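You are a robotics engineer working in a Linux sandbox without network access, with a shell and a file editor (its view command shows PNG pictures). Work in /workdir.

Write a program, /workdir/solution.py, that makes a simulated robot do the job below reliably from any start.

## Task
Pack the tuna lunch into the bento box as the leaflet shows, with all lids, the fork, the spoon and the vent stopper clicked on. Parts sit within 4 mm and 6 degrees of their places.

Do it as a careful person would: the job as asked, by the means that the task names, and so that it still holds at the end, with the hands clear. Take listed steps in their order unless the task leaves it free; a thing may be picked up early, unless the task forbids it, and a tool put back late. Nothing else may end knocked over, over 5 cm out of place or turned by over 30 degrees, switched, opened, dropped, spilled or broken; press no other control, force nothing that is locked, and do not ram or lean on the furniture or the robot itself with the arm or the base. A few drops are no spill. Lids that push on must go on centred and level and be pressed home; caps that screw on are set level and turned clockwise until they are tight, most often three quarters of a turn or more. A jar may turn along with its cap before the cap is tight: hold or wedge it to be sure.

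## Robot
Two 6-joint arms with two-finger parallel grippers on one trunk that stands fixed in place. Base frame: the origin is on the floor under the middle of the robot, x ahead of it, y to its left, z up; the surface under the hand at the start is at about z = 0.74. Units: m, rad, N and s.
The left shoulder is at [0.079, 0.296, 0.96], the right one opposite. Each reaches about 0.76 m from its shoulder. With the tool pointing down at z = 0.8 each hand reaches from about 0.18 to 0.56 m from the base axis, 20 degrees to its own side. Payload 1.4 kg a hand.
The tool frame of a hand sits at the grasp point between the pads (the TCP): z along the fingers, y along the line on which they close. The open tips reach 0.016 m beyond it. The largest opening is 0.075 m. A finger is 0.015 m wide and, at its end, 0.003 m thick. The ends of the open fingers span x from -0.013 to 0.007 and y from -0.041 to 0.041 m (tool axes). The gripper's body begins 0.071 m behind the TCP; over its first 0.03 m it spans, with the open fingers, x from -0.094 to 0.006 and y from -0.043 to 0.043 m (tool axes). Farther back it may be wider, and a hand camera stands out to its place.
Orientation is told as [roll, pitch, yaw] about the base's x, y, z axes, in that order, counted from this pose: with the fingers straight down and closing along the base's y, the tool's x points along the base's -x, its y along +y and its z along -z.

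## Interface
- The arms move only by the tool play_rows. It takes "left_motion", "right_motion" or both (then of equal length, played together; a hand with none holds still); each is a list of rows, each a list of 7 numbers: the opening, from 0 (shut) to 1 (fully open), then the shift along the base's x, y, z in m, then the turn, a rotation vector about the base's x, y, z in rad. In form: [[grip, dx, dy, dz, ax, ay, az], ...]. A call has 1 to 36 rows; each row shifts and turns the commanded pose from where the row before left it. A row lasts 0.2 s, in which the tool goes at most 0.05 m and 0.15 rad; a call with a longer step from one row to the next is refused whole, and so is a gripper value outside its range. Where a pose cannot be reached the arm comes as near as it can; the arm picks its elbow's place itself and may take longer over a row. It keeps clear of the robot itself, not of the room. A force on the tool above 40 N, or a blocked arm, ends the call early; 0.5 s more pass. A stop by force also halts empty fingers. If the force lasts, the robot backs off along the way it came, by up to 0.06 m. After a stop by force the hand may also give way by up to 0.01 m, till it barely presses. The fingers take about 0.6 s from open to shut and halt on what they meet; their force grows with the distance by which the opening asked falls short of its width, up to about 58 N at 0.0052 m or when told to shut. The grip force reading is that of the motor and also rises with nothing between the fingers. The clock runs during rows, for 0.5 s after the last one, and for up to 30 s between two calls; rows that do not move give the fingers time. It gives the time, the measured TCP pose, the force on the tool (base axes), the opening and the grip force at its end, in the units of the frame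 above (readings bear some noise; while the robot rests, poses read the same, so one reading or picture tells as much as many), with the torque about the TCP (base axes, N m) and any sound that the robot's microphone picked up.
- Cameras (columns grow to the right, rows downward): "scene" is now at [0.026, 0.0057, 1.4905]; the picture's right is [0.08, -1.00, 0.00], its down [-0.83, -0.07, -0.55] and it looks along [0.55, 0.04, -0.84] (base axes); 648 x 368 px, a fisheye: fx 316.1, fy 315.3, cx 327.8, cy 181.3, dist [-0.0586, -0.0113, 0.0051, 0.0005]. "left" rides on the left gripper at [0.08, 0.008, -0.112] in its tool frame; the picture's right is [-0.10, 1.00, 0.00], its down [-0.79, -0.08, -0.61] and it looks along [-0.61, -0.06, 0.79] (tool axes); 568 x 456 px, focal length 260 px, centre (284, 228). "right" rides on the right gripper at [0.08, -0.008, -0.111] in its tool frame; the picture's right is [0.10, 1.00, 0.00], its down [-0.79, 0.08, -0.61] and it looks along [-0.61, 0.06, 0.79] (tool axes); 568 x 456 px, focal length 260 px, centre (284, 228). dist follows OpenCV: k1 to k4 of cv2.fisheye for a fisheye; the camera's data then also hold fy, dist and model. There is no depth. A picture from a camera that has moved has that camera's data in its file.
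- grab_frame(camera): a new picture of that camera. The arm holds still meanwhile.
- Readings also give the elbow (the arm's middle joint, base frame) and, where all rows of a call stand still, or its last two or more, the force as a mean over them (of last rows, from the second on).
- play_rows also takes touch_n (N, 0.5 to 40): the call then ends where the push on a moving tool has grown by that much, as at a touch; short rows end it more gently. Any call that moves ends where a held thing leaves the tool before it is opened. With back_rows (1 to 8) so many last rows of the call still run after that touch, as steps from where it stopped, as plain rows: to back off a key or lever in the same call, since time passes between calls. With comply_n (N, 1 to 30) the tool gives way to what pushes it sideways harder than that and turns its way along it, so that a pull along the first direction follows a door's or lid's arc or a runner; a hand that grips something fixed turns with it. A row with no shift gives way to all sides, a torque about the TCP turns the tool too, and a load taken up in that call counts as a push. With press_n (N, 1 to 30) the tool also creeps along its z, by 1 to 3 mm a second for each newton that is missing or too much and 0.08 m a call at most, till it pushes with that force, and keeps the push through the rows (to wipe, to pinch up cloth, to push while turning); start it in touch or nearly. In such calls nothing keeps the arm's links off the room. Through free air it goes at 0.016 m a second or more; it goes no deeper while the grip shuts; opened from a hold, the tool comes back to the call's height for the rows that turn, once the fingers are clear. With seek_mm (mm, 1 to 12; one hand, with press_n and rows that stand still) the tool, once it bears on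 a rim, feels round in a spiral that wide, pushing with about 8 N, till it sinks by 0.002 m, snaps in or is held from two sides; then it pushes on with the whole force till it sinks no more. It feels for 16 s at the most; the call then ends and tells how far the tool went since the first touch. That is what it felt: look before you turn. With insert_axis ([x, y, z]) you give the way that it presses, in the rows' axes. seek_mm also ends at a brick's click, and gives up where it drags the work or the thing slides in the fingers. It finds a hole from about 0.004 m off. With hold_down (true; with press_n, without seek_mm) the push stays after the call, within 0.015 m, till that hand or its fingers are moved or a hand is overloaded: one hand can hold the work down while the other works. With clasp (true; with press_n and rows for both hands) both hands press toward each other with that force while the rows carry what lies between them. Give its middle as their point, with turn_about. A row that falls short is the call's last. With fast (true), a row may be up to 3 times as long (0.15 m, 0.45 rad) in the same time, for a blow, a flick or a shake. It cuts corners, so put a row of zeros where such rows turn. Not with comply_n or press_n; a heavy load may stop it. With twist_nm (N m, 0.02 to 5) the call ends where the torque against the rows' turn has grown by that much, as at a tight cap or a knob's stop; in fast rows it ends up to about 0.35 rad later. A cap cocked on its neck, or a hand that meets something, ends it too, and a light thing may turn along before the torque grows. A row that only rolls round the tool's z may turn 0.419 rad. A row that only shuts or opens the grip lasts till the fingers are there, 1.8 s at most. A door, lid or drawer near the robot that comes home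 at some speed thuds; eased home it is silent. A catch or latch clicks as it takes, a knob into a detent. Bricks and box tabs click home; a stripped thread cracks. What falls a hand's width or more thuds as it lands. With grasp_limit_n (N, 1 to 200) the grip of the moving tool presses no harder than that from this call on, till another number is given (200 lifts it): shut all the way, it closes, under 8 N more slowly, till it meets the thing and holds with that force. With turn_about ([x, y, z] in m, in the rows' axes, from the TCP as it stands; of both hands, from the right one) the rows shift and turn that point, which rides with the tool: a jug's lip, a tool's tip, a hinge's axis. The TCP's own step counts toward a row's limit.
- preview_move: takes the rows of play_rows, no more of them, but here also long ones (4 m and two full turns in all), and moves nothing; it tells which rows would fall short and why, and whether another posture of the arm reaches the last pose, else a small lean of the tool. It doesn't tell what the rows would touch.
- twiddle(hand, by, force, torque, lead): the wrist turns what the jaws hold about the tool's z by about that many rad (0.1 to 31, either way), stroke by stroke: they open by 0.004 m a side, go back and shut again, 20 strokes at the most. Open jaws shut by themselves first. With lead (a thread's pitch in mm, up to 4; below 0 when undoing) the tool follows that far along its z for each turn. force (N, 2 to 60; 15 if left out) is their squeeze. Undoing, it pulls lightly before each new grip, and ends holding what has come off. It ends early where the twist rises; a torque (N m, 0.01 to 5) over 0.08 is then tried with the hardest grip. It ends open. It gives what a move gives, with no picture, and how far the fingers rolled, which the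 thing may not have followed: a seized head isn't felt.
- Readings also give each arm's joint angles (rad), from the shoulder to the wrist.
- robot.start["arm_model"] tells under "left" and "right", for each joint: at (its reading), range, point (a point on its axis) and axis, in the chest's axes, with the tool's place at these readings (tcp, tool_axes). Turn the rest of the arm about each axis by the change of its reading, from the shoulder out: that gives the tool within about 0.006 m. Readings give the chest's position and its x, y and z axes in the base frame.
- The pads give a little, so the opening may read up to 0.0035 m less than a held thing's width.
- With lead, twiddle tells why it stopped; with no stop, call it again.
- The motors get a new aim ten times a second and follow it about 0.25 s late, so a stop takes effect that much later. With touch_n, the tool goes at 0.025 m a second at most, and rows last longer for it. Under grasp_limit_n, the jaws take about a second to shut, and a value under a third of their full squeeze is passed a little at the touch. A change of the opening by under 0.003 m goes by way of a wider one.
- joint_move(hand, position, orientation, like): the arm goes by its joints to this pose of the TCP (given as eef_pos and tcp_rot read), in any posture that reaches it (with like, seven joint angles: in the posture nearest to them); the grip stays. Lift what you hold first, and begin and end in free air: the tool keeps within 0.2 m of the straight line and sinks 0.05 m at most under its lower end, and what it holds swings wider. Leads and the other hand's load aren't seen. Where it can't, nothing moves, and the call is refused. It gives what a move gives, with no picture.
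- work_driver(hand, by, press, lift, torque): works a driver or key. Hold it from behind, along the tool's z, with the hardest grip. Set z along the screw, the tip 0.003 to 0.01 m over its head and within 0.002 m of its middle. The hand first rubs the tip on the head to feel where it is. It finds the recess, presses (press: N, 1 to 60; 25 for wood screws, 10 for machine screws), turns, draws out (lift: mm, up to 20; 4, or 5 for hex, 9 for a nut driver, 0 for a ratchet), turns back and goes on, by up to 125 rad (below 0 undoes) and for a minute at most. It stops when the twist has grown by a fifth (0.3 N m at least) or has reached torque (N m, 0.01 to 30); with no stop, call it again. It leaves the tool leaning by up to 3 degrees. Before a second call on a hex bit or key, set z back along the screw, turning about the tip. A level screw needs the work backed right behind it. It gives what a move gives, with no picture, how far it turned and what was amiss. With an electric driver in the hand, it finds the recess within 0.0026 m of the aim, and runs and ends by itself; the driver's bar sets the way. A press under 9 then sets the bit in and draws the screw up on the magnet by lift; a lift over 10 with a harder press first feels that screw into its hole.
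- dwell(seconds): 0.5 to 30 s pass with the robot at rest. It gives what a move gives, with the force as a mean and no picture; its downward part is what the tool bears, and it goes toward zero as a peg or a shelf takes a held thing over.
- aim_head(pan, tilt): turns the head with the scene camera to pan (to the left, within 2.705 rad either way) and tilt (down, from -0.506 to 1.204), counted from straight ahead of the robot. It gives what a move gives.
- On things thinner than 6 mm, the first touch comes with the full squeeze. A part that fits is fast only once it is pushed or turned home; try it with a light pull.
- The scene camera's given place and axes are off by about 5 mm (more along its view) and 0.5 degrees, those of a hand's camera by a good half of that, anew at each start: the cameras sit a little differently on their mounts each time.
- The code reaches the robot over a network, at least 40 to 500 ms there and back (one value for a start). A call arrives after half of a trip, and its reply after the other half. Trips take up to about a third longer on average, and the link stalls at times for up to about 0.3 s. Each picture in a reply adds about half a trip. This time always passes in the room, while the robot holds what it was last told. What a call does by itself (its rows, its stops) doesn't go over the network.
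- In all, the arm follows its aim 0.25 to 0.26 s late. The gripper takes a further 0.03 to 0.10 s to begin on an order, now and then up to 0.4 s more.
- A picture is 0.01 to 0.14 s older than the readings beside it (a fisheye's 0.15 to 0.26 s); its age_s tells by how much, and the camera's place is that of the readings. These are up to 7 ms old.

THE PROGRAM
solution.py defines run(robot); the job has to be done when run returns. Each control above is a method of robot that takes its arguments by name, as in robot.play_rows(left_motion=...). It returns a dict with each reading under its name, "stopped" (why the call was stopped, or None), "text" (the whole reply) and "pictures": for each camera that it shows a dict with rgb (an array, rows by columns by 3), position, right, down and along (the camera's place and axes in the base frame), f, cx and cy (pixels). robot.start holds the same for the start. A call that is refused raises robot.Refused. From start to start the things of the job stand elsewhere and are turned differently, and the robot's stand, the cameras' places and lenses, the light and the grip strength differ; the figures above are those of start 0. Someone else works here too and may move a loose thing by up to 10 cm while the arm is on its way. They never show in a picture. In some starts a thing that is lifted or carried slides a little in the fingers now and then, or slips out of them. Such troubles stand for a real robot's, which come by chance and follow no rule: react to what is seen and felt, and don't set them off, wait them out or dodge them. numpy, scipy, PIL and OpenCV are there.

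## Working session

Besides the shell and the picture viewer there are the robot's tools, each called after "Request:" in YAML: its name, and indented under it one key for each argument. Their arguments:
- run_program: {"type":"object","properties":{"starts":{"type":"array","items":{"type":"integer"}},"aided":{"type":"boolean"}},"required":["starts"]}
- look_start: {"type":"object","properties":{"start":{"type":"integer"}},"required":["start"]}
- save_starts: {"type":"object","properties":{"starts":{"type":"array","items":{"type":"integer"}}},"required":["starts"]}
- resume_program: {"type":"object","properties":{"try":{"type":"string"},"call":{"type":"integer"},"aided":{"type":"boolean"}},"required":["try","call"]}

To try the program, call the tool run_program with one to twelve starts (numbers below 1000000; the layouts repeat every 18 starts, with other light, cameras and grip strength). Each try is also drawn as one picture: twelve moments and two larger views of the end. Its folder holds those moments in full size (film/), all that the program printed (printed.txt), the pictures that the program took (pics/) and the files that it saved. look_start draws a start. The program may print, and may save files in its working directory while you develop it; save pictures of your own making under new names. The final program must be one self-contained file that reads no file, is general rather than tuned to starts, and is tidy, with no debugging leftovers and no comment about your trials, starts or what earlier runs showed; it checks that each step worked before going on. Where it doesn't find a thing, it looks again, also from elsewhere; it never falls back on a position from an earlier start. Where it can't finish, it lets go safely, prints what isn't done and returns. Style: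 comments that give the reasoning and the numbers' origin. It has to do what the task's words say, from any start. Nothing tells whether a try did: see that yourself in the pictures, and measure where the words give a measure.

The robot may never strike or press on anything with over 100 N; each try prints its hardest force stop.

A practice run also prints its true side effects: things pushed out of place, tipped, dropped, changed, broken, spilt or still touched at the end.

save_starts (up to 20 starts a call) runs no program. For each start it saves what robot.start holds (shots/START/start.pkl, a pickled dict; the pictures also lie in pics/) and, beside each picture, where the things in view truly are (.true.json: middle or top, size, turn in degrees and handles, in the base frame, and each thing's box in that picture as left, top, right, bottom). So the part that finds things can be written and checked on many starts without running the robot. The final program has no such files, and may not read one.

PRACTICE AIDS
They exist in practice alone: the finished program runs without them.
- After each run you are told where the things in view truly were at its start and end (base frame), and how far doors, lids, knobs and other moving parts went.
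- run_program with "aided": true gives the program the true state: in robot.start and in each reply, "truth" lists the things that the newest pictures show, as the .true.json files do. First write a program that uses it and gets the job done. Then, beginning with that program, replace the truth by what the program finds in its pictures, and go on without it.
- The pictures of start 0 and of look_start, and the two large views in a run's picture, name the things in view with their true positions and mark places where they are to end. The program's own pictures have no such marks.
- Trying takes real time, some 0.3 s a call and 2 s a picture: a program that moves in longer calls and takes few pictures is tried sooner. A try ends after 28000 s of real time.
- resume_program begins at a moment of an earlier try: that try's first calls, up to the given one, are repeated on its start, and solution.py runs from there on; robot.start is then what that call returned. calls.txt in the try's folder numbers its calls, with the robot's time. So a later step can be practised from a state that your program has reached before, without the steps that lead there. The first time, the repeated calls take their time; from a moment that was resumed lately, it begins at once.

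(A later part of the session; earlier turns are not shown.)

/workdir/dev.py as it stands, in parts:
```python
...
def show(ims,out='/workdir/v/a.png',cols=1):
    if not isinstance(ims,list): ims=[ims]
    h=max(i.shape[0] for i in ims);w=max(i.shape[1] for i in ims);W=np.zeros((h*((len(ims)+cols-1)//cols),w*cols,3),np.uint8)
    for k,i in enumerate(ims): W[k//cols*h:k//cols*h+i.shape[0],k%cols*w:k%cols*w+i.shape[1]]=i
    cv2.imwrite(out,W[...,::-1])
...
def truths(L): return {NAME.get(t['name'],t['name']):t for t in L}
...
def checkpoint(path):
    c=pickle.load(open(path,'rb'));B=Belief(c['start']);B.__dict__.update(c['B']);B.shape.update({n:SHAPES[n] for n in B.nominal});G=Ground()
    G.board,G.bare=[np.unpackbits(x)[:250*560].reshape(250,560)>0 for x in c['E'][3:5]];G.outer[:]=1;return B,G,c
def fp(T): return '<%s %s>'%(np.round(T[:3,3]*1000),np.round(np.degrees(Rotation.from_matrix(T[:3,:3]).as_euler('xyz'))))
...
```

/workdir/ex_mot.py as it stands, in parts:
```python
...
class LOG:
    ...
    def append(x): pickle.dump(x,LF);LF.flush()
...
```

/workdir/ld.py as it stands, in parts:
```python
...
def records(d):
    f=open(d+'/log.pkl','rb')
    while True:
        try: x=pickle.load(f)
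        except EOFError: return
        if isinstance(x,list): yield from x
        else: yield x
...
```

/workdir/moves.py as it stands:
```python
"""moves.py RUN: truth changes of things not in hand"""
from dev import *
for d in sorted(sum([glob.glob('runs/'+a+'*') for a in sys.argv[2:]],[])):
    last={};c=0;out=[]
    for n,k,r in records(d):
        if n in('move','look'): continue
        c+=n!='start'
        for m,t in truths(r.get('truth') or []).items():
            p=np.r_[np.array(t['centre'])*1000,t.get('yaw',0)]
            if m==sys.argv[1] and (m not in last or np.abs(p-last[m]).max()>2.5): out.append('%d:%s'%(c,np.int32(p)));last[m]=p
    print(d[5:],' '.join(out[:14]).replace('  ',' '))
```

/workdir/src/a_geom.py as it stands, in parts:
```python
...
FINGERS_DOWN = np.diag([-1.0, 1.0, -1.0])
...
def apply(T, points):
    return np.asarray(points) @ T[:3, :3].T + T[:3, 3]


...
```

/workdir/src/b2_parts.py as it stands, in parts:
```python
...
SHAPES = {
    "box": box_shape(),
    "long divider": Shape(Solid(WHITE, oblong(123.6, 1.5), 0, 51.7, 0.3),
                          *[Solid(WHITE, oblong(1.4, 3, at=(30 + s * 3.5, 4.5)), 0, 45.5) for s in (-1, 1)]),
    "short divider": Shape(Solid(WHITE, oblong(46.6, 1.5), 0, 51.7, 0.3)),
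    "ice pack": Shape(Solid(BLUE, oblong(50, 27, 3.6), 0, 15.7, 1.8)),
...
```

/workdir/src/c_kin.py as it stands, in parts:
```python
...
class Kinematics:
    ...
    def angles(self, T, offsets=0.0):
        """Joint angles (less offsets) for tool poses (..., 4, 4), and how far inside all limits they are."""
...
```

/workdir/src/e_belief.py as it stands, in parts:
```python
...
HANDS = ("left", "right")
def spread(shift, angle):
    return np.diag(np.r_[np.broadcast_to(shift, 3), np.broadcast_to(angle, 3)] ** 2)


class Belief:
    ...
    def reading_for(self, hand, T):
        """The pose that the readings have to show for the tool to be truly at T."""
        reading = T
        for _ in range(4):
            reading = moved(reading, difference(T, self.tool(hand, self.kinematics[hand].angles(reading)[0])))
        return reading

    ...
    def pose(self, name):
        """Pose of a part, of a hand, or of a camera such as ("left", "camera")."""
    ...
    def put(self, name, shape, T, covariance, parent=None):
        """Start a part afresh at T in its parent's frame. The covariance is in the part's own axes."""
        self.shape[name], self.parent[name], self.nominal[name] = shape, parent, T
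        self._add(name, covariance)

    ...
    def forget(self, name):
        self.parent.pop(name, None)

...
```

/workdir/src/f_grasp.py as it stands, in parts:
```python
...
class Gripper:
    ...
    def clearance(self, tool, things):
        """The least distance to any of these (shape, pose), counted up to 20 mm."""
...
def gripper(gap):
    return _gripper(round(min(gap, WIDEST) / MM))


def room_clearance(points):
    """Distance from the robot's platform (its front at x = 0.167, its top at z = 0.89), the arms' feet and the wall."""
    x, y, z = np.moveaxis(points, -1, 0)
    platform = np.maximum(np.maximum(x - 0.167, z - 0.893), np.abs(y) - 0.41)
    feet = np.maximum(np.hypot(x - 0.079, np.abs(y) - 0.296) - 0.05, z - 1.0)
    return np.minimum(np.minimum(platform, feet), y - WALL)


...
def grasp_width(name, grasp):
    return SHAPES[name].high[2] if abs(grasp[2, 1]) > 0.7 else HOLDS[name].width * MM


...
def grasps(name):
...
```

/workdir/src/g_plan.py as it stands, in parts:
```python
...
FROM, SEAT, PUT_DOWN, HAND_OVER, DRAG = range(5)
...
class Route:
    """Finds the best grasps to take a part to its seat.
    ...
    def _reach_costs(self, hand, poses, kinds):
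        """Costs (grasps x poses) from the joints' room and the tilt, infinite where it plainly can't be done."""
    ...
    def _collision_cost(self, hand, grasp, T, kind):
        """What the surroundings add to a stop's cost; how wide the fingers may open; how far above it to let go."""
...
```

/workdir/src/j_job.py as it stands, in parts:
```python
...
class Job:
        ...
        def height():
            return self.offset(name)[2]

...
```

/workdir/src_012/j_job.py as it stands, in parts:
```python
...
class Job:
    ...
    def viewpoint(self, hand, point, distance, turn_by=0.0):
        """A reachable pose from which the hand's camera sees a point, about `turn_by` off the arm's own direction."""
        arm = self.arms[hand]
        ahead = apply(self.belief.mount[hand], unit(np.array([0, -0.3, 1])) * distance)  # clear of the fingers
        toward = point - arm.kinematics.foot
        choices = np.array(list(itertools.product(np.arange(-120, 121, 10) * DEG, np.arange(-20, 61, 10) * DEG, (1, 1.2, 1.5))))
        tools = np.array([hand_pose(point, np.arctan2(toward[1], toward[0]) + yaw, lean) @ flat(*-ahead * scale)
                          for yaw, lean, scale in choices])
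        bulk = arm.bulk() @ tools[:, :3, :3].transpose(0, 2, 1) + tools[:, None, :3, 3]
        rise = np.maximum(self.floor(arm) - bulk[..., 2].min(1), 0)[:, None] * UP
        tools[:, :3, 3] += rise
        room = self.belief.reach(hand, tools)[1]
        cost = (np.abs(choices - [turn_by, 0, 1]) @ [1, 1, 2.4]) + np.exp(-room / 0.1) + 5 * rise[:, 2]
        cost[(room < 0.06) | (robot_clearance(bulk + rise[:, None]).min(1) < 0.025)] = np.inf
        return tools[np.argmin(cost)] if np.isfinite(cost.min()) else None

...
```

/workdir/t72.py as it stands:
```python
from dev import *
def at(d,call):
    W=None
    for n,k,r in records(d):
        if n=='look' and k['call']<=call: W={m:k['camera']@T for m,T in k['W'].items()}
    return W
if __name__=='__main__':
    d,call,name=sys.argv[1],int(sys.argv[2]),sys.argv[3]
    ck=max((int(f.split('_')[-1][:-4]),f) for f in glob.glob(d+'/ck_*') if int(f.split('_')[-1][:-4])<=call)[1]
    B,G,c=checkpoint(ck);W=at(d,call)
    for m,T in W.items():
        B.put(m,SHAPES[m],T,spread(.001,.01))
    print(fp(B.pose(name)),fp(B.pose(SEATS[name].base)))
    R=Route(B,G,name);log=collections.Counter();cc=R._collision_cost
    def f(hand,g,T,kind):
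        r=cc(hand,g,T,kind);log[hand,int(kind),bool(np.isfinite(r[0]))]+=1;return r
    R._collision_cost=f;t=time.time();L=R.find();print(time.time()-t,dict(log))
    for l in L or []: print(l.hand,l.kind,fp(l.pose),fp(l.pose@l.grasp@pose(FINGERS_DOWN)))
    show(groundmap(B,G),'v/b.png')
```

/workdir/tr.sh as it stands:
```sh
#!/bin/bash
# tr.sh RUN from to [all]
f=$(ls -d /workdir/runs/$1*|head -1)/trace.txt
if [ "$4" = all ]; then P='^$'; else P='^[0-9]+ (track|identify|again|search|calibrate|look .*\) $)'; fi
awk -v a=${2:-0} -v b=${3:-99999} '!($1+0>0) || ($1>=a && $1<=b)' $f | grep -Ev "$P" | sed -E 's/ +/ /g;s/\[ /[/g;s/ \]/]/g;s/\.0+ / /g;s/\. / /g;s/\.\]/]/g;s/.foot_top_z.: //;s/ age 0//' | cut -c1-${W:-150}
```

View /workdir/v/a.png

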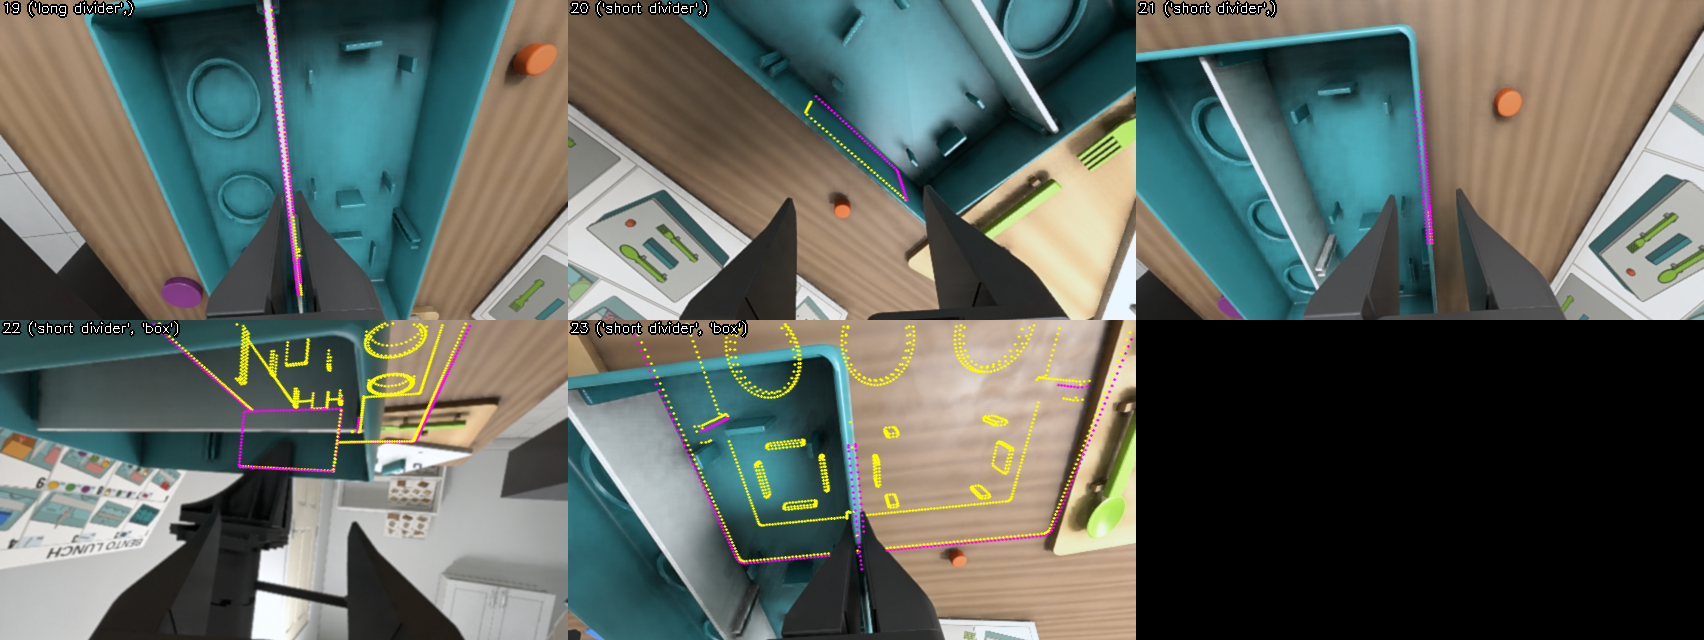

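```bash
cd /workdir && export OMP_NUM_THREADS=1 OPENBLAS_NUM_THREADS=1; W=210 ./tr.sh 019_start70 0 62 all | grep -i "short\|box" | head -20; python - <<'E'
from dev import *
import json
for n,k,r in records('runs/019_start70'):
    if n=='start':
        for m,t in truths(r['truth']).items(): print(m,np.int32(np.array(t['centre'])*1000),t.get('yaw'),end='; ')
        break
E
python looks.py 019_start70 0 2>&1 | tail -1; sed -n 1,120p src/d2_search.py
```

```text
4 search scene box 0.913 <[375.4 220.6 745] [0 0 88]>
4 search scene short divider 0.512 <[428.5 270.9 745] [0 0 90]>
6 identify box ((box 2 0.540 388.700) (box 0 0.280 2.000))
6 identify short divider ((ider 0 0.180 2.000))
6 look left pic 2 (box) 
8 track box 0.582 4 2.063
8 identify short divider ((ider 0 0.130 2.000))
8 look left pic 3 (box) 
10 track box 0.486 4.467 2.266
10 identify short divider ((ider 0 0.230 2.000))
10 look left pic 4 (box) 
13 track box 0.437 4.563 1.070
13 look right pic 5 (box) 
15 track box 0.427 4.396 1.010
15 look right pic 6 (box) 
17 track box 0.449 4.380 1.958
17 identify short divider ((ider 1 0.640 26.400))
17 look right pic 7 (box) 
20 track box 0.498 1.356 1.136
22 track box 0.712 0.204 1.675
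box [371 226 771] -92.0; long divider [360 469 776] 4.0; short divider [490 623 776] -86.0; ice pack [ 573 -116  748] -71.0; tub [477 -19 766] -84.0; crackers [247 -10 772] 0.0; mayonnaise pot [365  -9 770] -21.0; celery pot [ 209 -210  770] -5.0; onion pot [ 497 -211  770] 13.0; tub lid [ 406 -267  753] 72.0; mayonnaise pot lid [ 219 -310  745] -82.0; celery pot lid [ 410 -134  755] 67.0; onion pot lid [218 109 745] -67.0; lid [311 657 767] -119.0; fork [289 415 762] 4.0; spoon [438 426 762] 4.0; ValueError: max() iterable argument is empty


# ---------------------------------------------------------------- seeing: searching a picture for a silhouette

def on_plane(view, camera, pixels, height):
    """Where the rays through these pixels meet a level plane."""
    rays = view.rays(pixels) @ camera[:3, :3].T
    return camera[:3, 3] + rays * ((height - camera[2, 3]) / np.minimum(rays[:, 2], -1e-3))[:, None]


def square(size):
    return np.ones((size, size), np.uint8)


def stencils(view, shape, T, scale):
    """For each colour of a shape its silhouette and a ring around that, with the window's corner."""
    corner = np.floor(view.project(apply(T, shape.corners)).min(0) * scale) - 4
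    size = np.ceil(view.project(apply(T, shape.corners)).max(0) * scale) + 5 - corner

    def painted(*bodies):
        canvas = np.zeros(np.int32(size[::-1]), np.uint8)
        for points in bodies:
            hull = cv2.convexHull(np.float32(view.project(apply(T, points)) * scale - corner))
            cv2.fillConvexPoly(canvas, np.int32(hull * 16), 255, cv2.LINE_AA, 4)
        return np.float32(canvas) / 255

    result = {}
    for colour in {s.colour for s in shape.solids} - {DARK}:
        solids = [s for s in shape.solids if s.colour == colour]
        inside = painted(*[s.corners for s in solids if s.radius > 0.2 * solids[0].radius]) ** 2
        ring = cv2.dilate(inside, cv2.getStructuringElement(cv2.MORPH_ELLIPSE, (7, 7))) - np.sqrt(inside)
        ring = np.maximum(ring, 0) / np.maximum(ring, 0).sum()
        if solids[0].filling is not None and unit(T[:3, 3]) @ T[:3, 2] < -0.1:
            filling = painted(solids[0].filling) ** 4
            inside *= 1 - 0.9 * filling
            if colour == WHITE:  # from straight above, a thin rim is all that shows of the tub itself
                result[TUNA] = filling / max(filling.sum(), 1), ring
        result[colour] = inside / inside.sum(), ring
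    return result, corner


def alike(name, A, B, angle):
    """Whether two poses of a part are turned the same way, as far as its symmetry lets that be told."""
    turns, R = turns_of(name), A[:3, :3].T @ B[:3, :3]
    return tilt_of(R) < angle and (turns == ROUND or abs(wrap(yaw_of(R) * turns)) < angle * turns)


def flips(name, T):
    """The poses that differ for the job but give about the same silhouette."""
    return [T] + [flipped(name, T, axis) for axis in range(0 if name == "short divider" else 3 if turns_of(name) == 1 else 1)]


class Search:
    """Looks for things by their colour and silhouette in one picture."""

    PAD = 200

    def __init__(self, view, camera, fine=False):
        self.view, self.camera, self.maps = view, camera, {}
        self.scale = 1.0 if view.fisheye or fine else 0.5

    def _map(self, colour):
        if colour not in self.maps:
            match = self.view.likeness(colour)[:self.view.height]
            if self.scale != 1:
                match = cv2.GaussianBlur(match, (0, 0), 0.8)[::2, ::2]
            self.maps[colour] = np.pad(match, self.PAD)
        return self.maps[colour]

    def erase(self, shape, T):
        """Take a thing that is accounted for out of the picture, so that nothing else is matched to it."""
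        for colour in {s.colour for s in shape.solids} | {WHITE, RUST, TUNA}:  # blurred borders look like these
            for solid in shape.solids:
                points = apply(inv(self.camera) @ T, solid.corners)
                if (points[:, 2] > 0.03).all() and (solid.colour == colour or shape is not SHAPES["box"]):
                    hull = cv2.convexHull(np.int32(np.round(self.view.project(points) * self.scale + self.PAD)))
                    cv2.fillConvexPoly(self._map(colour), hull, 0)
                    cv2.polylines(self._map(colour), [hull], True, 0, 3)

    def match(self, shape, T, reach):
        """Slide a silhouette by up to `reach` pixels; gives the best score and the pose that goes with it."""
        seen = inv(self.camera) @ T
        pixels = self.view.project(apply(seen, shape.corners)) * self.scale
        limit = np.array([self.view.width, self.view.height]) * self.scale
        if (pixels < reach + 6 - self.PAD).any() or (pixels > limit + self.PAD - reach - 6).any():
            return 0.0, T
        masks, corner = stencils(self.view, shape, seen, self.scale)
        u, v = np.int32(corner) + self.PAD - reach
        total = 0
        for colour, (inside, ring) in masks.items():
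            window = np.s_[v:v + len(ring) + 2 * reach, u:u + ring.shape[1] + 2 * reach]
            total += cv2.matchTemplate(self._map(colour)[window], inside - ring, cv2.TM_CCORR) / len(masks)
        _, score, _, at = cv2.minMaxLoc(total)
        middle = apply(T, shape.middle)
        pixel = self.view.project(apply(seen, shape.middle)) + (np.array(at) - reach) / self.scale
        return score, shifted(T, on_plane(self.view, self.camera, [pixel], middle[2])[0] - middle)

    def polish(self, shape, T, axes, steps):
        """Turn a silhouette about these axes by ever smaller steps (degrees) while that makes it fit better."""
        best = self.match(shape, T, 4)
        for step, axis in itertools.product(steps, axes):
            about, T = apply(best[1], shape.middle), best[1]
            best = max([best] + [self.match(shape, twist(np.r_[0, 0, 0, axis * a * DEG], about) @ T, 4) for a in (-step, step)],
                       key=lambda t: t[0])
        return best

    def find(self, name, allowed, height=TABLE + 0.005, ways=(np.eye(4),)):
        """The best (score, pose) for a part that lies in one of these ways, at an `allowed` place within the arms' reach."""
        shape, step = SHAPES[name], 40
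        grid = np.stack(np.meshgrid(np.arange(step / 2, self.view.width * self.scale, step),
                                    np.arange(step / 2, self.view.height * self.scale, step)), -1).reshape(-1, 2)
        colour = min(s.colour for s in shape.solids)  # the most telling of its colours
        present = cv2.dilate(cv2.blur(self._map(colour), (3, 3)), square(step + 6))
        grid = grid[present[np.int32(grid[:, 1]) + self.PAD, np.int32(grid[:, 0]) + self.PAD] > 0.3]
        found, turns = [], 1 if name in CUTLERY else max(turns_of(name), 2)
        for place in on_plane(self.view, self.camera, grid / self.scale, height) if len(grid) else []:
            if within_reach(place, 0.07):
                found += [self.match(shape, flat(*place, yaw * np.pi / 12) @ way, step // 2 + 1)
                          for way in ways for yaw in range(24 // turns)]
        best = []
```

```bash
cd /workdir && export OMP_NUM_THREADS=1 OPENBLAS_NUM_THREADS=1; ls runs/019_start70/pics | head -4; W=210 ./tr.sh 019_start70 0 5 all | head -24; cat src/b1_solid.py | sed -n 60,134p; python - <<'E'
from dev import *
for n,k,r in records('runs/019_start70'):
    if n=='grab_frame' and k['camera']=='scene':
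        show(cv2.resize(np.uint8(r['pictures']['scene']['rgb']),None,fx=2,fy=2));break
E
```

```text
000_left.json
000_left.png
000_right.json
000_right.png
0 DROP {'tub lid', 'mayonnaise pot lid', 'onion pot', 'tub'}
0 ===== long divider sim 0 real 1 cpu 1
4 search scene box 0.913 <[375.4 220.6 745] [0 0 88]>
4 search scene lid 0.548 <[322.1 661.6 745] [0 0 60]>
4 search scene ice pack 0.858 <[577 -122.9 745] [0 0 109]>
4 search scene tub lid 0.884 <[409.6 -277.4 745] [0 0 68]>
4 search scene crackers 0.391 <[252 -19.1 745] [0 0 -6]>
4 search scene mayonnaise pot lid 0.851 <[216.7 -317.1 745] [0 0 6]>
4 search scene celery pot lid 0.804 <[416.7 -144.1 745] [0 0 8]>
4 search scene onion pot lid 0.805 <[217.8 104.8 745] [0 0 2]>
4 search scene mayonnaise pot 0.344 <[369.1 -15.1 745] [0 0 -4]>
4 search scene celery pot 0.547 <[212.7 -222.7 745] [0 0 -4]>
4 search scene onion pot 0.623 <[513.5 -224.8 745] [0 0 6]>
4 search scene spoon 0.753 <[445.9 425.4 754] [0 0 4]>
4 search scene fork 0.375 <[291.9 413.8 754] [0 0 4]>
4 search scene long divider 0.771 <[370.1 471.1 745] [0 0 4]>
4 search scene tub 0.574 <[488.8 -26.9 745] [0 0 97]>
4 search scene short divider 0.512 <[428.5 270.9 745] [0 0 90]>
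4 search scene stopper 0.407 <[522.7 295.5 745] [0 0 2]>
                continue
            normals = side_normals(ring) * sign
            for i, (a, b) in enumerate(zip(ring, np.roll(ring, -1, 0))):
                add(np.r_[a, top], np.r_[b, top], normals[i], UP, BRIM if filled and sign < 0 else RIM)
                sharp = normals[i - 1] @ normals[i] < 0.7
                if sign > 0:
                    add(np.r_[a, low], np.r_[b, low], normals[i], -UP, RIM, bevel if foot_bevel is None else foot_bevel)
                    add(np.r_[a, low], np.r_[a, top], normals[i - 1], normals[i], RIM if sharp else FLANK)
                elif not filled:
                    add(np.r_[a, low], np.r_[b, low], normals[i], UP, HOLLOW)
        self.edges = np.array(rows).reshape(-1, 15)

    @staticmethod
    def _planes(outline, bottom, top, axes):
        normals = side_normals(outline)
        return np.vstack([normals, UP, -UP]) @ axes.T, np.r_[(normals[:, :2] * outline).sum(1), top, -bottom] * MM

    def depth(self, starts, directions, lengths):
        """Distance at which each ray first passes through material (inf if it doesn't)."""
        result = np.full(len(starts), np.inf)
        to_middle = self.middle - starts
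        nearest = np.clip((to_middle * directions).sum(1), 0, lengths)
        k = np.flatnonzero(((to_middle - directions * nearest[:, None]) ** 2).sum(1) < self.radius ** 2)
        if len(k):
            enter, leave = ray_span(self.body, starts[k], directions[k])
            enter, leave = np.maximum(enter, 0), np.minimum(leave, lengths[k])
            through = leave - enter
            if self.cavity is not None:
                a, b = ray_span(self.cavity, starts[k], directions[k])
                a, b = np.maximum(a, enter), np.minimum(b, leave)
                through -= np.maximum(b - a, 0)
                enter = np.where((b > a) & (a <= enter + 1e-6), b, enter)
            result[k] = np.where(through > 0.3 * MM, enter, np.inf)
        return result

    def distance(self, points):
        """About how far points lie outside the material (below zero: inside)."""
        outside = (points @ self.body[0].T - self.body[1]).max(1)
        if self.cavity is None:
            return outside
        return np.maximum(outside, (self.cavity[1] - points @ self.cavity[0].T).min(1))


class Shape:
    """A rigid thing made of solids. Its origin is the middle of the face that it stands on."""

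    def __init__(self, *solids, only_outline=False):
        self.solids, self.only_outline = solids, only_outline
        self.edges = np.vstack([s.edges for s in solids])
        self.colours = np.concatenate([np.full(len(s.edges), s.colour) for s in solids])
        self.corners = np.vstack([s.corners for s in solids])
        self.low, self.high = self.corners.min(0), self.corners.max(0)
        self.middle = (self.low + self.high) / 2
        self.radius = norm(self.corners - self.middle).max()

    def distance(self, points):
        return np.min([s.distance(points) for s in self.solids], axis=0)


def cast(things, starts, directions, lengths):
    """First hit of rays on a list of (shape, pose): its distance, its colour and which thing it is."""
    best, colour, which = np.full(len(starts), np.inf), np.full(len(starts), -1), np.full(len(starts), -1)
    for i, (shape, T) in enumerate(things):
        to_middle = apply(T, shape.middle) - starts
        nearest = np.clip((to_middle * directions).sum(1), 0, lengths)
        k = np.flatnonzero(((to_middle - directions * nearest[:, None]) ** 2).sum(1) < shape.radius ** 2)
        if not len(k):
            continue
        local = (starts[k] - T[:3, 3]) @ T[:3, :3], directions[k] @ T[:3, :3], lengths[k]
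        for solid in shape.solids:
            depth = solid.depth(*local)
            nearer = depth < best[k]
            best[k[nearer]], colour[k[nearer]], which[k[nearer]] = depth[nearer], solid.colour, i
    return best, colour, which
```

View /workdir/v/a.png

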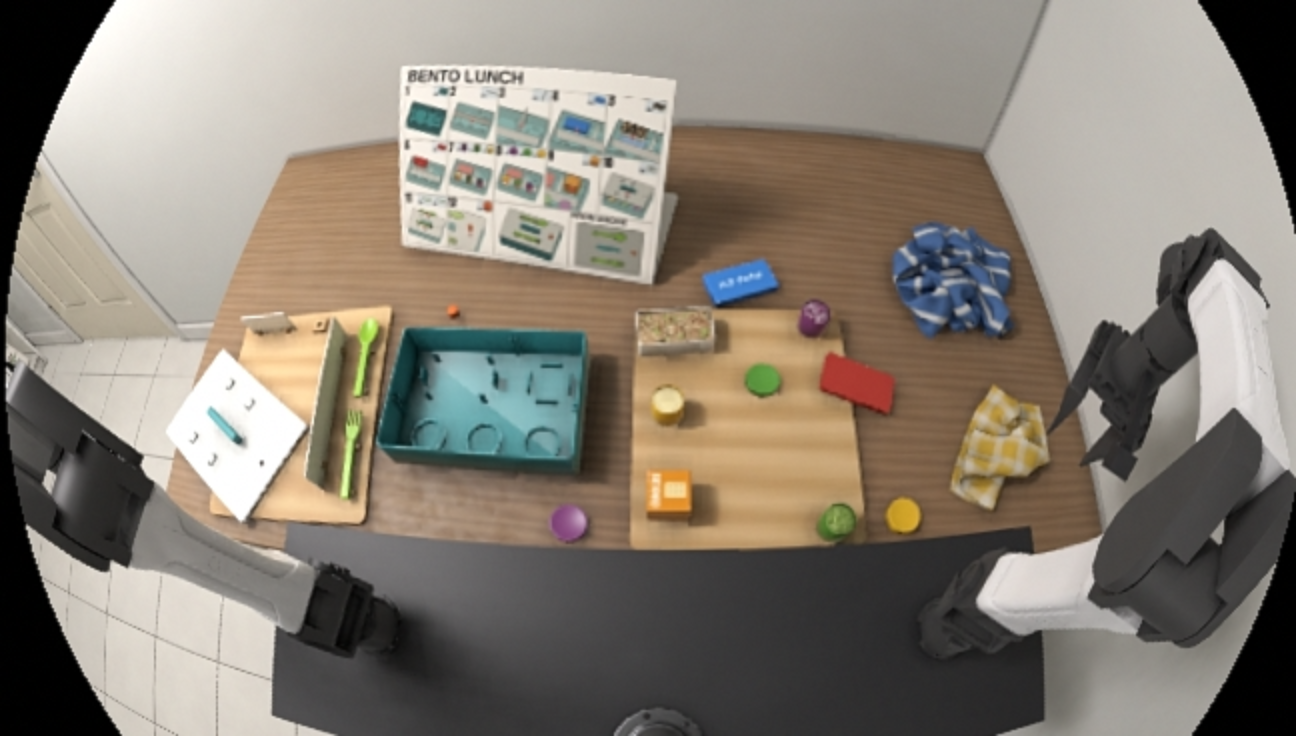

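```bash
cd /workdir && export OMP_NUM_THREADS=1 OPENBLAS_NUM_THREADS=1; cat src/f_grasp.py; sed -n 1,200p src/e_belief.py | grep -n "base\|def \|prior" | head -40
```

```text
# ---------------------------------------------------------------- the gripper's bulk, and the ways to hold each part

WIDEST = 75 * MM
# A finger, in mm of the tool frame: z, how far it flares toward -x there, and its thickness.
FINGER = ((16, -6, 3.1), (0, -22, 5.6), (-20, -39, 10.9), (-35, -62, 17), (-42, -94, 20), (-60, -94, 20))
# Body, motor, camera bracket and camera as ranges of x, y and z.
BULK = (((-94, 6), (-43, 43), (-101, -57)), ((-74, -14), (-30, 30), (-200, -101)),
        ((-14, 70), (-16, 16), (-135, -105)), ((64, 92), (-21, 21), (-130, -96)))


BODY = Shape(*[Solid(DARK, oblong(np.ptp(x) / 2, np.ptp(y) / 2, at=(np.mean(x), 0)), *z, weight=0) for x, y, z in BULK])


class Gripper:
    """Convex pieces that enclose the gripper at an opening given in mm."""

    def __init__(self, gap):
        pieces = [[(x, side * (gap / 2 + y), z) for z, flare, thick in pair for x in (5.3, flare) for y in (0, thick)]
                  for side in (-1, 1) for pair in itertools.pairwise(FINGER)]
        pieces = np.array(pieces + [list(itertools.product(*ranges)) for ranges in BULK]) * MM
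        self.planes = np.float32([np.unique(np.round(ConvexHull(p).equations, 6), axis=0)[:6] for p in pieces])
        self.corners = np.unique(pieces.reshape(-1, 3), axis=0)
        self.hull = self.corners[ConvexHull(self.corners).vertices]
        shares = np.linspace(0, 1, 5)[:, None]
        self.points = np.unique(np.vstack([p[i] + shares * (p[i ^ bit] - p[i]) for p in pieces
                                           for i in range(8) for bit in (1, 2, 4)]).round(5), axis=0)
        # The robot itself reckons with a gripper that is up to 6 mm wider on each side.
        self.swollen = self.points + np.outer(np.sign(self.points[:, 1]) * ramp(np.abs(self.points[:, 1]), 0.021, 0.04), [0, 0.006, 0])

    def distance(self, points):
        """About how far points, given in the tool frame, lie from the gripper."""
        planes = self.planes.reshape(-1, 4)
        outside = np.float32(points) @ planes[:, :3].T + planes[:, 3]
        return outside.reshape(*outside.shape[:-1], len(self.planes), 6).max(-1).min(-1)

    def clearance(self, tool, things):
        """The least distance to any of these (shape, pose), counted up to 20 mm."""
        least, middle = 0.02, apply(tool, [0, 0, -0.07])
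        for shape, T in things:
            if norm(apply(T, shape.middle) - middle) < shape.radius + 0.16:
                points = apply(inv(tool) @ T, shape.edges[:, :3])
                points = points[(points[:, 2] < 0.03) & (np.abs(points[:, 1]) < 0.075) & (np.abs(points[:, 0]) < 0.11)]
                least = min(least, self.distance(points).min(initial=1))
                points = apply(inv(T) @ tool, self.points)
                points = points[((points > shape.low - 0.01) & (points < shape.high + 0.01)).all(1)]
                least = min(least, shape.distance(points).min() if len(points) else 1)
        return least


@functools.lru_cache(maxsize=64)
def _gripper(gap):
    return Gripper(gap)


def gripper(gap):
    return _gripper(round(min(gap, WIDEST) / MM))


def room_clearance(points):
    """Distance from the robot's platform (its front at x = 0.167, its top at z = 0.89), the arms' feet and the wall."""
    x, y, z = np.moveaxis(points, -1, 0)
    platform = np.maximum(np.maximum(x - 0.167, z - 0.893), np.abs(y) - 0.41)
    feet = np.maximum(np.hypot(x - 0.079, np.abs(y) - 0.296) - 0.05, z - 1.0)
    return np.minimum(np.minimum(platform, feet), y - WALL)


BODY_MARGIN = 2.5 * MM


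def body_room(belief, hand, tool, points):
    """How far points that ride on the tool are from the robot's body: truly, and by the readings, as the robot judges it."""
    return min(room_clearance(apply(T, points)).min() for T in (tool, belief.reading_for(hand, tool)))


# For each part: its width between the fingers; places along it to take it by; heights of the
# fingertips above its bottom, the firmest first (all in mm); and the squeeze in N.
Hold = collections.namedtuple("Hold", "width places tips force")
HOLDS = {"long divider": Hold(3, (0, -35, 60, -70, 85, -105, 110), (28, 37), 50),
         "short divider": Hold(3, (0, -20, 20, -36, 36), (28, 38), 50),
         "ice pack": Hold(54, (0, -12, 12), (4, 7.5), 30),
         "tub": Hold(54, (0, -12, 12), (12, 19), 25),
         "tub lid": Hold(58.8, (0, -12, 12), (2, 3.5), 40),
         **{pot: Hold(39.4, (0,), (19, 25, 31), 25) for pot in POTS},
         **{pot + " lid": Hold(45.5, (0,), (2, 3.5), 40) for pot in POTS},
         "crackers": Hold(50, (0,), (22, 30), 20),
         "lid": Hold(13.6, (0, -15, 15), (15, 22), 50),
         "spoon": Hold(12, (-21, -12, -30), (0, 1.5), 45),
         "fork": Hold(12, (-21, -12, -30), (0, 1.5), 45),
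         "stopper": Hold(15.6, (0,), (7, 9), 35)}
STUBBY = (*POTS, "crackers", "stopper")  # these can lie on their sides
PAD = np.array([0, 0, 12 * MM])  # the middle of the fingertips' pads


def grasp_width(name, grasp):
    return SHAPES[name].high[2] if abs(grasp[2, 1]) > 0.7 else HOLDS[name].width * MM


def from_above(name, hold, leans, lie=np.eye(4)):
    """Tool poses in the frame of a part that lies at `lie`, closing along y, and what speaks against each of them.

    Of grasps that the part's symmetry turns into each other only one is listed.
    """
    fingers, found = gripper(hold.width * MM + 2 * MM), []
    tips = fingers.corners[fingers.corners[:, 2] >= 0]
    for yaw in (0, np.pi) if turns_of(name) == 1 or name in DIVIDERS else (0,):
        for place, (k, tip), lean in itertools.product(hold.places, enumerate(hold.tips), leans):
            T = hand_pose((place * MM, 0, 0), yaw, lean * DEG) @ flat(*-PAD)
            T = inv(lie) @ shifted(T, UP * (tip * MM - apply(T, tips)[:, 2].min()))
            # The fingers are to miss ribs and the like also if they land 10 mm off.
            if fingers.clearance(T, [(SHAPES[name], flat(x * 5 * MM)) for x in range(-2, 3) if not x or name in DIVIDERS]) > 0.2 * MM:
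                found.append((T, 0.3 * k + abs(place - hold.places[0]) / (150 if name in DIVIDERS else 50)
                              + 0.6 * (lean * DEG) ** 2 + 0.1 * abs(lean * DEG)))
    return found


@functools.lru_cache(maxsize=2)
def grasps(name):
    hold = HOLDS[name]
    found = from_above(name, hold, range(-30, 91, 15) if name in DIVIDERS else range(-30, 71, 10))
    if name in STUBBY:
        # To be stood up again, a thing that has fallen over is taken across its axis from any side.
        for lean, back in itertools.product([*range(-180, -30, 10), *range(80, 180, 10)], (0, 2.5 * MM)):
            found.append((hand_pose((0, 0, (hold.tips[0] + 3.5) * MM), 0, lean * DEG) @ flat(*-PAD - UP * back), 0.8 + 100 * back))
    return [np.array(column) for column in zip(*found)]


def rescue_grasps(name):
    """Grasps for a divider that lies flat, across its edges, and for any other part that lies upside down."""
    hold, height = HOLDS[name], SHAPES[name].high[2]
    if name in DIVIDERS:
        hold = hold._replace(width=height / MM, tips=(0,))
        found = [grasp for s in (-1, 1) for grasp in from_above(
            name, hold, (0, -10, 10), pose(turn([s * np.pi / 2, 0, 0]), (0, s * height / 2, 1.5 * MM)))]
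    else:
        if turns_of(name) < 4:  # both hands close the same way, so each keeps to one end
            hold = hold._replace(places=(hold.places[0] - 25, hold.places[0] + 25))
        found = from_above(name, hold, range(-30, 51, 10), pose(turn([np.pi, 0, 0]), UP * height))
    return [np.array(column) for column in zip(*found)]


def hands_in_way(name, firsts, seconds):
    """For each two grasps, what speaks against holding a part by both at once; infinity if the hands come within 12 mm."""

    def gaps(ones, others):
        hand, points = gripper(grasp_width(name, ones[0]) + 0.017), gripper(grasp_width(name, others[0]) + 0.017).points
        points = points[points[:, 1] >= 0] if ones is others else points  # both are symmetric about the plate then
        return np.array([hand.distance(points @ (inv(T) @ others)[:, :3, :3].transpose(0, 2, 1)
                                       + (inv(T) @ others)[:, None, :3, 3]).min(1) for T in ones])

    gap = gaps(firsts, seconds)
    gap = np.minimum(gap, (gap if firsts is seconds else gaps(seconds, firsts)).T)
    return np.float32(np.where(gap > 0.012, 1.3 * np.clip(1 - gap / 0.045, 0, 1), np.inf))


@functools.lru_cache(maxsize=2)
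def shared_holds(name):
    poses = grasps(name)[0]
    return hands_in_way(name, poses, poses)
7:def spread(shift, angle):
20:    def __init__(self, start):
42:    def _add(self, key, covariance):
50:    def _get(self, key):
53:    def note_reading(self, hand, reading):
60:    def note_posture(self, hand):
70:    def tool(self, hand, q=None):
80:    def reading_for(self, hand, T):
87:    def reach(self, hand, tools):
92:    def pose(self, name):
104:    def _keys(self, name):
113:    def relative(self, frame, name):
127:    def covariance(self, frame, name):
131:    def observe(self, frame, name, measured, information):
145:    def put(self, name, shape, T, covariance, parent=None):
150:    def attach(self, name, parent):
159:    def forget(self, name):
162:    def loosen(self, name, covariance):
```

```bash
cd /workdir && export OMP_NUM_THREADS=1 OPENBLAS_NUM_THREADS=1; cat > t85.py <<'E'
"""t85.py runs/X call name kind(FROM 0/SEAT 1): why each grasp fails"""
from t72 import *
def load(d,call):
    ck=max((int(f.split('_')[-1][:-4]),f) for f in glob.glob(d+'/ck_*') if int(f.split('_')[-1][:-4])<=call)[1]
    B,G,c=checkpoint(ck);W=at(d,call)
    for m,T in W.items(): B.put(m,SHAPES[m],T,spread(.001,.01))
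    for m in set(B.parent)-set(W): B.forget(m)
    return B,G,c
if __name__=='__main__':
    d,call,name,kind=sys.argv[1],int(sys.argv[2]),sys.argv[3],int(sys.argv[4])
    B,G,c=load(d,call);R=Route(B,G,name);stop=(R.begin,R.end)[kind][1];rows=[];print(fp(stop[0][0]))
    for hand in HANDS:
        P=np.array([T for T,_ in stop]);C=R._reach_costs(hand,P,np.full(len(P),kind));print(hand,np.isfinite(C).sum(),'reachable')
        for g,m in zip(*np.nonzero(np.isfinite(C))):
            tool=P[m]@R.grasps[g];rd=B.reading_for(hand,tool);hs=gripper(grasp_width(name,R.grasps[g])+(0.003 if kind else 0.008))
            body=[room_clearance(apply(X,hs.swollen)).min()*1000 for X in (tool,rd)]
            near=min((hs.clearance(tool,[(SHAPES[n],B.pose(n))])*1000,n) for n in B.parent if n!=name)
            cs=apply(tool,hs.corners);gr=(cs[:,2]-G.height(cs)).min()*1000;own=hs.clearance(tool,[(R.shape,R.now)])*1000
            rows.append((min(body[0]-2.5,body[1]-2.5,near[0]-.5),'%s %s room %.3f body %.1f %.1f near %.1f %s ground %.1f own %.1f cost %.1f+%.1f'%(hand[0],fp(tool@pose(FINGERS_DOWN)),B.kinematics[hand].angles(rd)[1],*body,*near,gr,own,C[g,m],R._collision_cost(hand,g,P[m],kind)[0])))
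    for _,s in sorted(rows,reverse=True)[:int(sys.argv[5]) if len(sys.argv)>5 else 8]: print(s)
E
python t85.py runs/019_start36 448 "mayonnaise pot" 1; sed -n 1,92p src/e_belief.py
```

```text
<[209. 222. 744.] [-0.  0.  3.]>
left 103 reachable
right 16 reachable
l <[211. 222. 792.] [-0. 10.  3.]> room 0.614 body 4.9 0.6 near 4.1 box ground 35.3 own 20.0 cost 0.7+inf
l <[211. 223. 792.] [-0. 10. 18.]> room 0.573 body 4.9 0.4 near -0.3 long divider ground 35.4 own 20.0 cost 0.7+inf
l <[213. 223. 792.] [-0. 20.  3.]> room 0.761 body 14.0 10.0 near -1.9 box ground 35.4 own 20.0 cost 0.3+inf
l <[211. 222. 792.] [ -0.  10. -12.]> room 0.640 body 4.9 0.1 near -2.8 box ground 35.3 own 20.0 cost 0.7+inf
l <[211. 223. 792.] [ 0. 10. 33.]> room 0.518 body 4.9 0.9 near -3.0 long divider ground 35.4 own 20.0 cost 0.7+inf
l <[211. 219. 792.] [ -0.  20. -57.]> room 0.770 body 10.4 8.0 near -3.0 box ground 35.3 own 20.0 cost 0.6+inf
r <[211. 221. 786.] [ -0.  10. -42.]> room 0.143 body -1.1 11.7 near -1.1 box ground 29.3 own 20.0 cost 1.0+inf
l <[213. 224. 792.] [-0. 20. 18.]> room 0.706 body 13.7 10.2 near -3.3 long divider ground 35.4 own 20.0 cost 0.3+inf

# ---------------------------------------------------------------- one Kalman filter for arms, cameras and parts

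HANDS = ("left", "right")


def spread(shift, angle):
    return np.diag(np.r_[np.broadcast_to(shift, 3), np.broadcast_to(angle, 3)] ** 2)


class Belief:
    """Where everything truly is, and how sure that is.

    The readings are off by up to 6 degrees and 15 mm, almost wholly through errors that stay the
    same within a start: joint offsets, the arm's foot, the camera's mount, sag, and play in two
    joints. These are estimated along with the parts, so every picture of a part also calibrates
    the arm that took it. A part's pose is kept relative to what carries it.
    """

    def __init__(self, start):
        self.x, self.P = np.zeros(0), np.zeros((0, 0))
        self.slots, self.parent, self.nominal, self.shape = {}, {}, {}, {}
        self.kinematics = {hand: Kinematics(start, hand) for hand in HANDS}
        self.q, self.way, self.mount, self.q_seen = {}, {}, {}, {}
        self.head = np.eye(4)
        for hand in HANDS:
            reading = tool_reading(start, hand)
            self.q[hand] = self.q_seen[hand] = self.kinematics[hand].angles(reading)[0]
            self.way[hand] = np.zeros(6)
            self.mount[hand] = inv(reading) @ View(start["pictures"][hand]).given
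            self._add((hand, "joints"), np.diag(np.array([0.5, 1, 1, 3, 2, 3]) * DEG) ** 2)
            self._add((hand, "foot"), spread(3 * MM, 0.5 * DEG))
            self._add((hand, "mount"), spread(2.5 * MM, 0.25 * DEG))
            self._add((hand, "sag"), np.diag([0.02, 0.02, 0.05]) ** 2)
            self._add((hand, "rest"), self.REST)
        self._add("scene", spread([0.005, 0.005, 0.008], 0.5 * DEG))

    REST = spread(0.6 * MM, 0.15 * DEG)  # what the error model leaves over; it changes with posture
    PLAY = np.array([0.11, 0.01, 0, 0.01, 0.035, 0.01]) * DEG  # how far each link trails its motor
    SAG = np.array([-0.025, -0.01, -0.05])  # rad per m of lever, at shoulder, elbow and wrist

    def _add(self, key, covariance):
        if key not in self.slots:
            self.slots[key] = slice(len(self.x), len(self.x) + len(covariance))
            self.x, self.P = np.pad(self.x, (0, len(covariance))), np.pad(self.P, (0, len(covariance)))
        k = self.slots[key]
        self.x[k], self.P[k], self.P[:, k] = 0, 0, 0
        self.P[k, k] = covariance

    def _get(self, key):
        return self.x[self.slots[key]]

    def note_reading(self, hand, reading):
        q = self.kinematics[hand].angles(reading)[0]
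        change = q - self.q[hand]
        change[np.abs(change) < 0.08 * DEG] = 0
        self.way[hand] = np.clip(self.way[hand] + change / (0.12 * DEG), -1, 1)
        self.q[hand] = q

    def note_posture(self, hand):
        """Let the unmodelled error drift by how far the arm has gone since its last picture."""
        kept = np.exp(-norm((self.q[hand] - self.q_seen[hand]) * [1, 1, 1, 0.7, 0.7, 0.5]) / 0.8 - 0.03)
        k = self.slots[hand, "rest"]
        self.x[k] *= kept
        self.P[k] *= kept
        self.P[:, k] *= kept
        self.P[k, k] += (1 - kept ** 2) * self.REST
        self.q_seen[hand] = self.q[hand]

    def tool(self, hand, q=None):
        """The true tool pose at the present (or other) joint readings."""
        arm = self.kinematics[hand]
        q = self.q[hand] if q is None else q
        T, axes, points = arm.chain(q)
        levers = np.cross(axes[1:4], apply(T, [-0.03, 0, -0.13]) - points[1:4])[:, 2]
        true = q + self._get((hand, "joints")) - self.PLAY * self.way[hand]
        true[1:4] += levers * (self.SAG + self._get((hand, "sag")))
        return moved(twist(self._get((hand, "foot")), arm.foot) @ arm.chain(true)[0], self._get((hand, "rest")))

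    def reading_for(self, hand, T):
        """The pose that the readings have to show for the tool to be truly at T."""
        reading = T
        for _ in range(4):
            reading = moved(reading, difference(T, self.tool(hand, self.kinematics[hand].angles(reading)[0])))
        return reading

    def reach(self, hand, tools):
        """Joint readings for many true tool poses, and their room to the limits; good to about a degree."""
        arm = self.kinematics[hand]
        return arm.angles(inv(twist(self._get((hand, "foot")), arm.foot)) @ tools, self._get((hand, "joints")))

    def pose(self, name):
```

```bash
cd /workdir && export OMP_NUM_THREADS=1 OPENBLAS_NUM_THREADS=1; W=230 ./tr.sh 019_start56 706 900 | grep -v "^[0-9]* \(creep\|aimed\|watcher\|cost\|at grasp\)" | head -60; python moves.py spoon 019_start56 019_start62 019_start68 019_start73 | cut -c1-330
```

```text
0 DROP {'ice pack', 'tub', 'crackers', 'onion pot lid', 'mayonnaise pot lid', 'lid'}
0 ===== long divider sim 0 real 1 cpu 1
706 seated lid True True True [-0 -0 -0 0 -0 -0]
706 truth lid [0 0 72] yaw 0 {'tilt': 0, [0.794, 0.829]} box (0.536 0.106 0.771) -87.000
706 ===== spoon sim 1382 real 2003 cpu 184
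708 route spoon ((left 0 20 [589 291 768] 30 0) (left 2 20 [447 443 768] 30 0) (left 2 30 [451 437 768] 30 0) (left 1 30 [590 120 828] 17 0))
710 look left pic 145 (spoon) MISSING
710 TROUBLE spoon it has gone from its place
714 route spoon ((left 0 10 [535 285 768] 30 0) (left 2 10 [448 441 767] 30 0) (left 2 30 [451 437 768] 30 0) (left 1 30 [590 120 828] 17 0))
721 gap spoon 0.011 <[-22.4 -0.6 18.8] [179.9 -9.5 180]>
721 route spoon ((left 2 9 [479 452 777] 30 0))
731 look left pic 150 (spoon) MISSING
733 route spoon ((left 4 50 [468 449 766] 30 0) (left 1 50 [589 132 825] 17 0))
733 touch_top spoon left <[481.1 451.5 768.4] [-180 0 -165]>
744 dragged [-10.6 -10.6 0] [-1.9 0.5 1.4]
749 route spoon None
753 route spoon ((left 0 170 [511 446 770] 30 0) (left 3 170 [314 6 936] 29 0) (right 3 30 [332 -12 906] 29 0) (right 2 30 [484 -140 767] 30 0))
763 gap spoon 0.011 <[6 0.3 10.9] [-0.2 9.6 180]>
763 route spoon ((left 3 170 [313 7 938] 29 0) (right 3 30 [332 -12 906] 29 0) (right 2 30 [484 -140 767] 30 0))
767 reply right right hand out of reach, approached as far as the arm can: row 8 (row 8: joint 4 at its end (1 is at the shoulder); short by 0.004 m and 0 rad)
768 TROUBLE spoon the arm didn't get there: a pose was out of reach
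768 route spoon ((left 3 170 [309 3 935] 29 0) (right 3 20 [345 1 912] 29 0) (right 2 20 [486 -140 767] 30 0))
775 TROUBLE spoon the arm didn't get there: it stays short
775 route spoon ((left 3 170 [415 10 935] 29 0) (right 3 20 [438 -17 912] 29 0) (right 2 20 [486 -140 767] 30 0))
786 taker [-0.4 0.1 -0.1 -0.1 -0.1 -0.1] [-1.6 -1 1.8]
787 gap spoon 0.011 <[29.8 0.5 6.9] [-180 20.1 0.1]>
792 route spoon ((right 2 20 [322 111 757] 30 0) (left 2 30 [322 103 758] 30 0) (left 1 30 [589 125 828] 17 0))
800 route spoon ((left 0 30 [323 104 758] 30 0) (left 1 30 [590 124 826] 17 0))
808 gap spoon 0.011 <[5.7 0.2 25.1] [179.8 -30.1 -0]>
808 route spoon ((left 1 30 [590 124 828] 17 0))
818 probe 7.500 [2.3 2.4 6.6 1 -1.1 0.1] [1.1 1 4.8]
823 stirred 1.500 [2.5 2.6 6.7 1.4 -1 -0.1] [-3 0.7 4.5]
829 stirred 3 [1.2 3.6 6.3 1.4 -0.9 0.1] [2 1.1 5.8]
837 probe 7.500 [1.5 2.1 6.1 0.5 -0.8 -0] [4 -0.7 4.4]
843 stirred 1.500 [1.7 2.6 5.9 0.6 -1 -0.1] [1.6 0.2 4.2]
849 stirred 3 [0.2 2.7 6 0.9 -0.8 0] [1.5 -0.8 4.4]
860 probe 7.500 [2.2 0.7 6.6 0.7 -0.9 -0.2] [-0.7 -0.6 4.3]
862 stirred 1.500 [0.3 -0.6 2.8 0.2 0.1 -0.4] [2.6 0.1 -0.3]
867 down -1 [1.7 -0.4 1.4 0.5 -0.6 -0.5] [5.6 0.4 4.6]
868 pushed 6 0 [-0.1 0.4 -1.2 -0.1 -0.7 -0.3] [-0.9 -0.2 6.4]
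869 pushed 10 0 [-0.7 -0.2 -2.5 0.2 -0.2 -0.3] [-6.2 -0.2 10.2]
879 seated spoon False True False [2.2 1.6 -2.3 1.1 3.2 -0.6]
879 truth spoon [3.9 54.9 74] yaw 0 {'tilt': 180, [0.81, 0.818]} box (0.536 0.106 0.771) -87.000
879 route spoon ((left 0 50 [591 128 823] 30 0) (left 1 50 [589 131 824] 17 0))
887 gap spoon 0.011 <[-8.3 -1.2 32.4] [-179.9 -50 -180]>
887 route spoon ((left 1 50 [589 130 824] 17 0))
896 probe 7.500 [0.4 -0.5 3 0.2 -0 -0] [11 -1.2 -1.1]
898 down -1 [0.3 -0.2 1 0.2 -0.1 0.2] [-0.6 0.9 2]
899 pushed 6 0 [-1 0.3 -0.3 0.2 0.2 -0.2] [-0.5 -0.5 7.6]
900 pushed 10 0 [-1 1.6 -1.8 0.8 0.4 0.2] [2.1 -0.5 10.4]
 File "solution.py", line 2692, in run
 try: job.run()
 ~~~~~~~^^
 File "solution.py", line 2618, in run
 if not self.pack(name):
 ~~~~~~~~~^^^^^^
 File "solution.py", line 2698, in _pack2
 ok=_pack(s,name)
 File "solution.py", line 2590, in pack
 self.step(name)
019_start56 0:[606 295 762  0] 73:[602 294 762  0] 74:[596 294 762  0] 75:[553 290 761 -1] 722:[498 453 790 -14] 724:[495 452 787 -14] 726:[500 453 773 -14] 728:[503 452 754 -14] 764:[328 -2 929 -43] 771:[ 325  0 927 -129] 777:[ 424  3 930 -174] 793:[322 88 856 -90] 794:[323 89 762 -90] 796:[323 88 759 -90]
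019_start62 0:[468 311 762 -2] 591:[366 444 790 -30] 593:[366 444 787 -30] 594:[366 444 771 -30] 596:[368 443 754 -30] 613:[323 -1 927 -44] 618:[ 420  -5 928 -174] 635:[436  4 842 173] 637:[434  0 834 173] 638:[437 -3 834 173] 639:[438 -2 830 173] 641:[439 -1 823 172] 642:[439 -1 819 173] 648:[439 -1 815 173]
019_start68 0:[421 374 762  0]
019_start73 0:[549 396 762  7] 705:[ 569 182 836 -102] 707:[ 591 177 818 -102] 708:[ 598 176 826 -102] 713:[ 595 177 815 -102] 715:[ 616 173 815 -101] 716:[ 617 171 746 -103]
```

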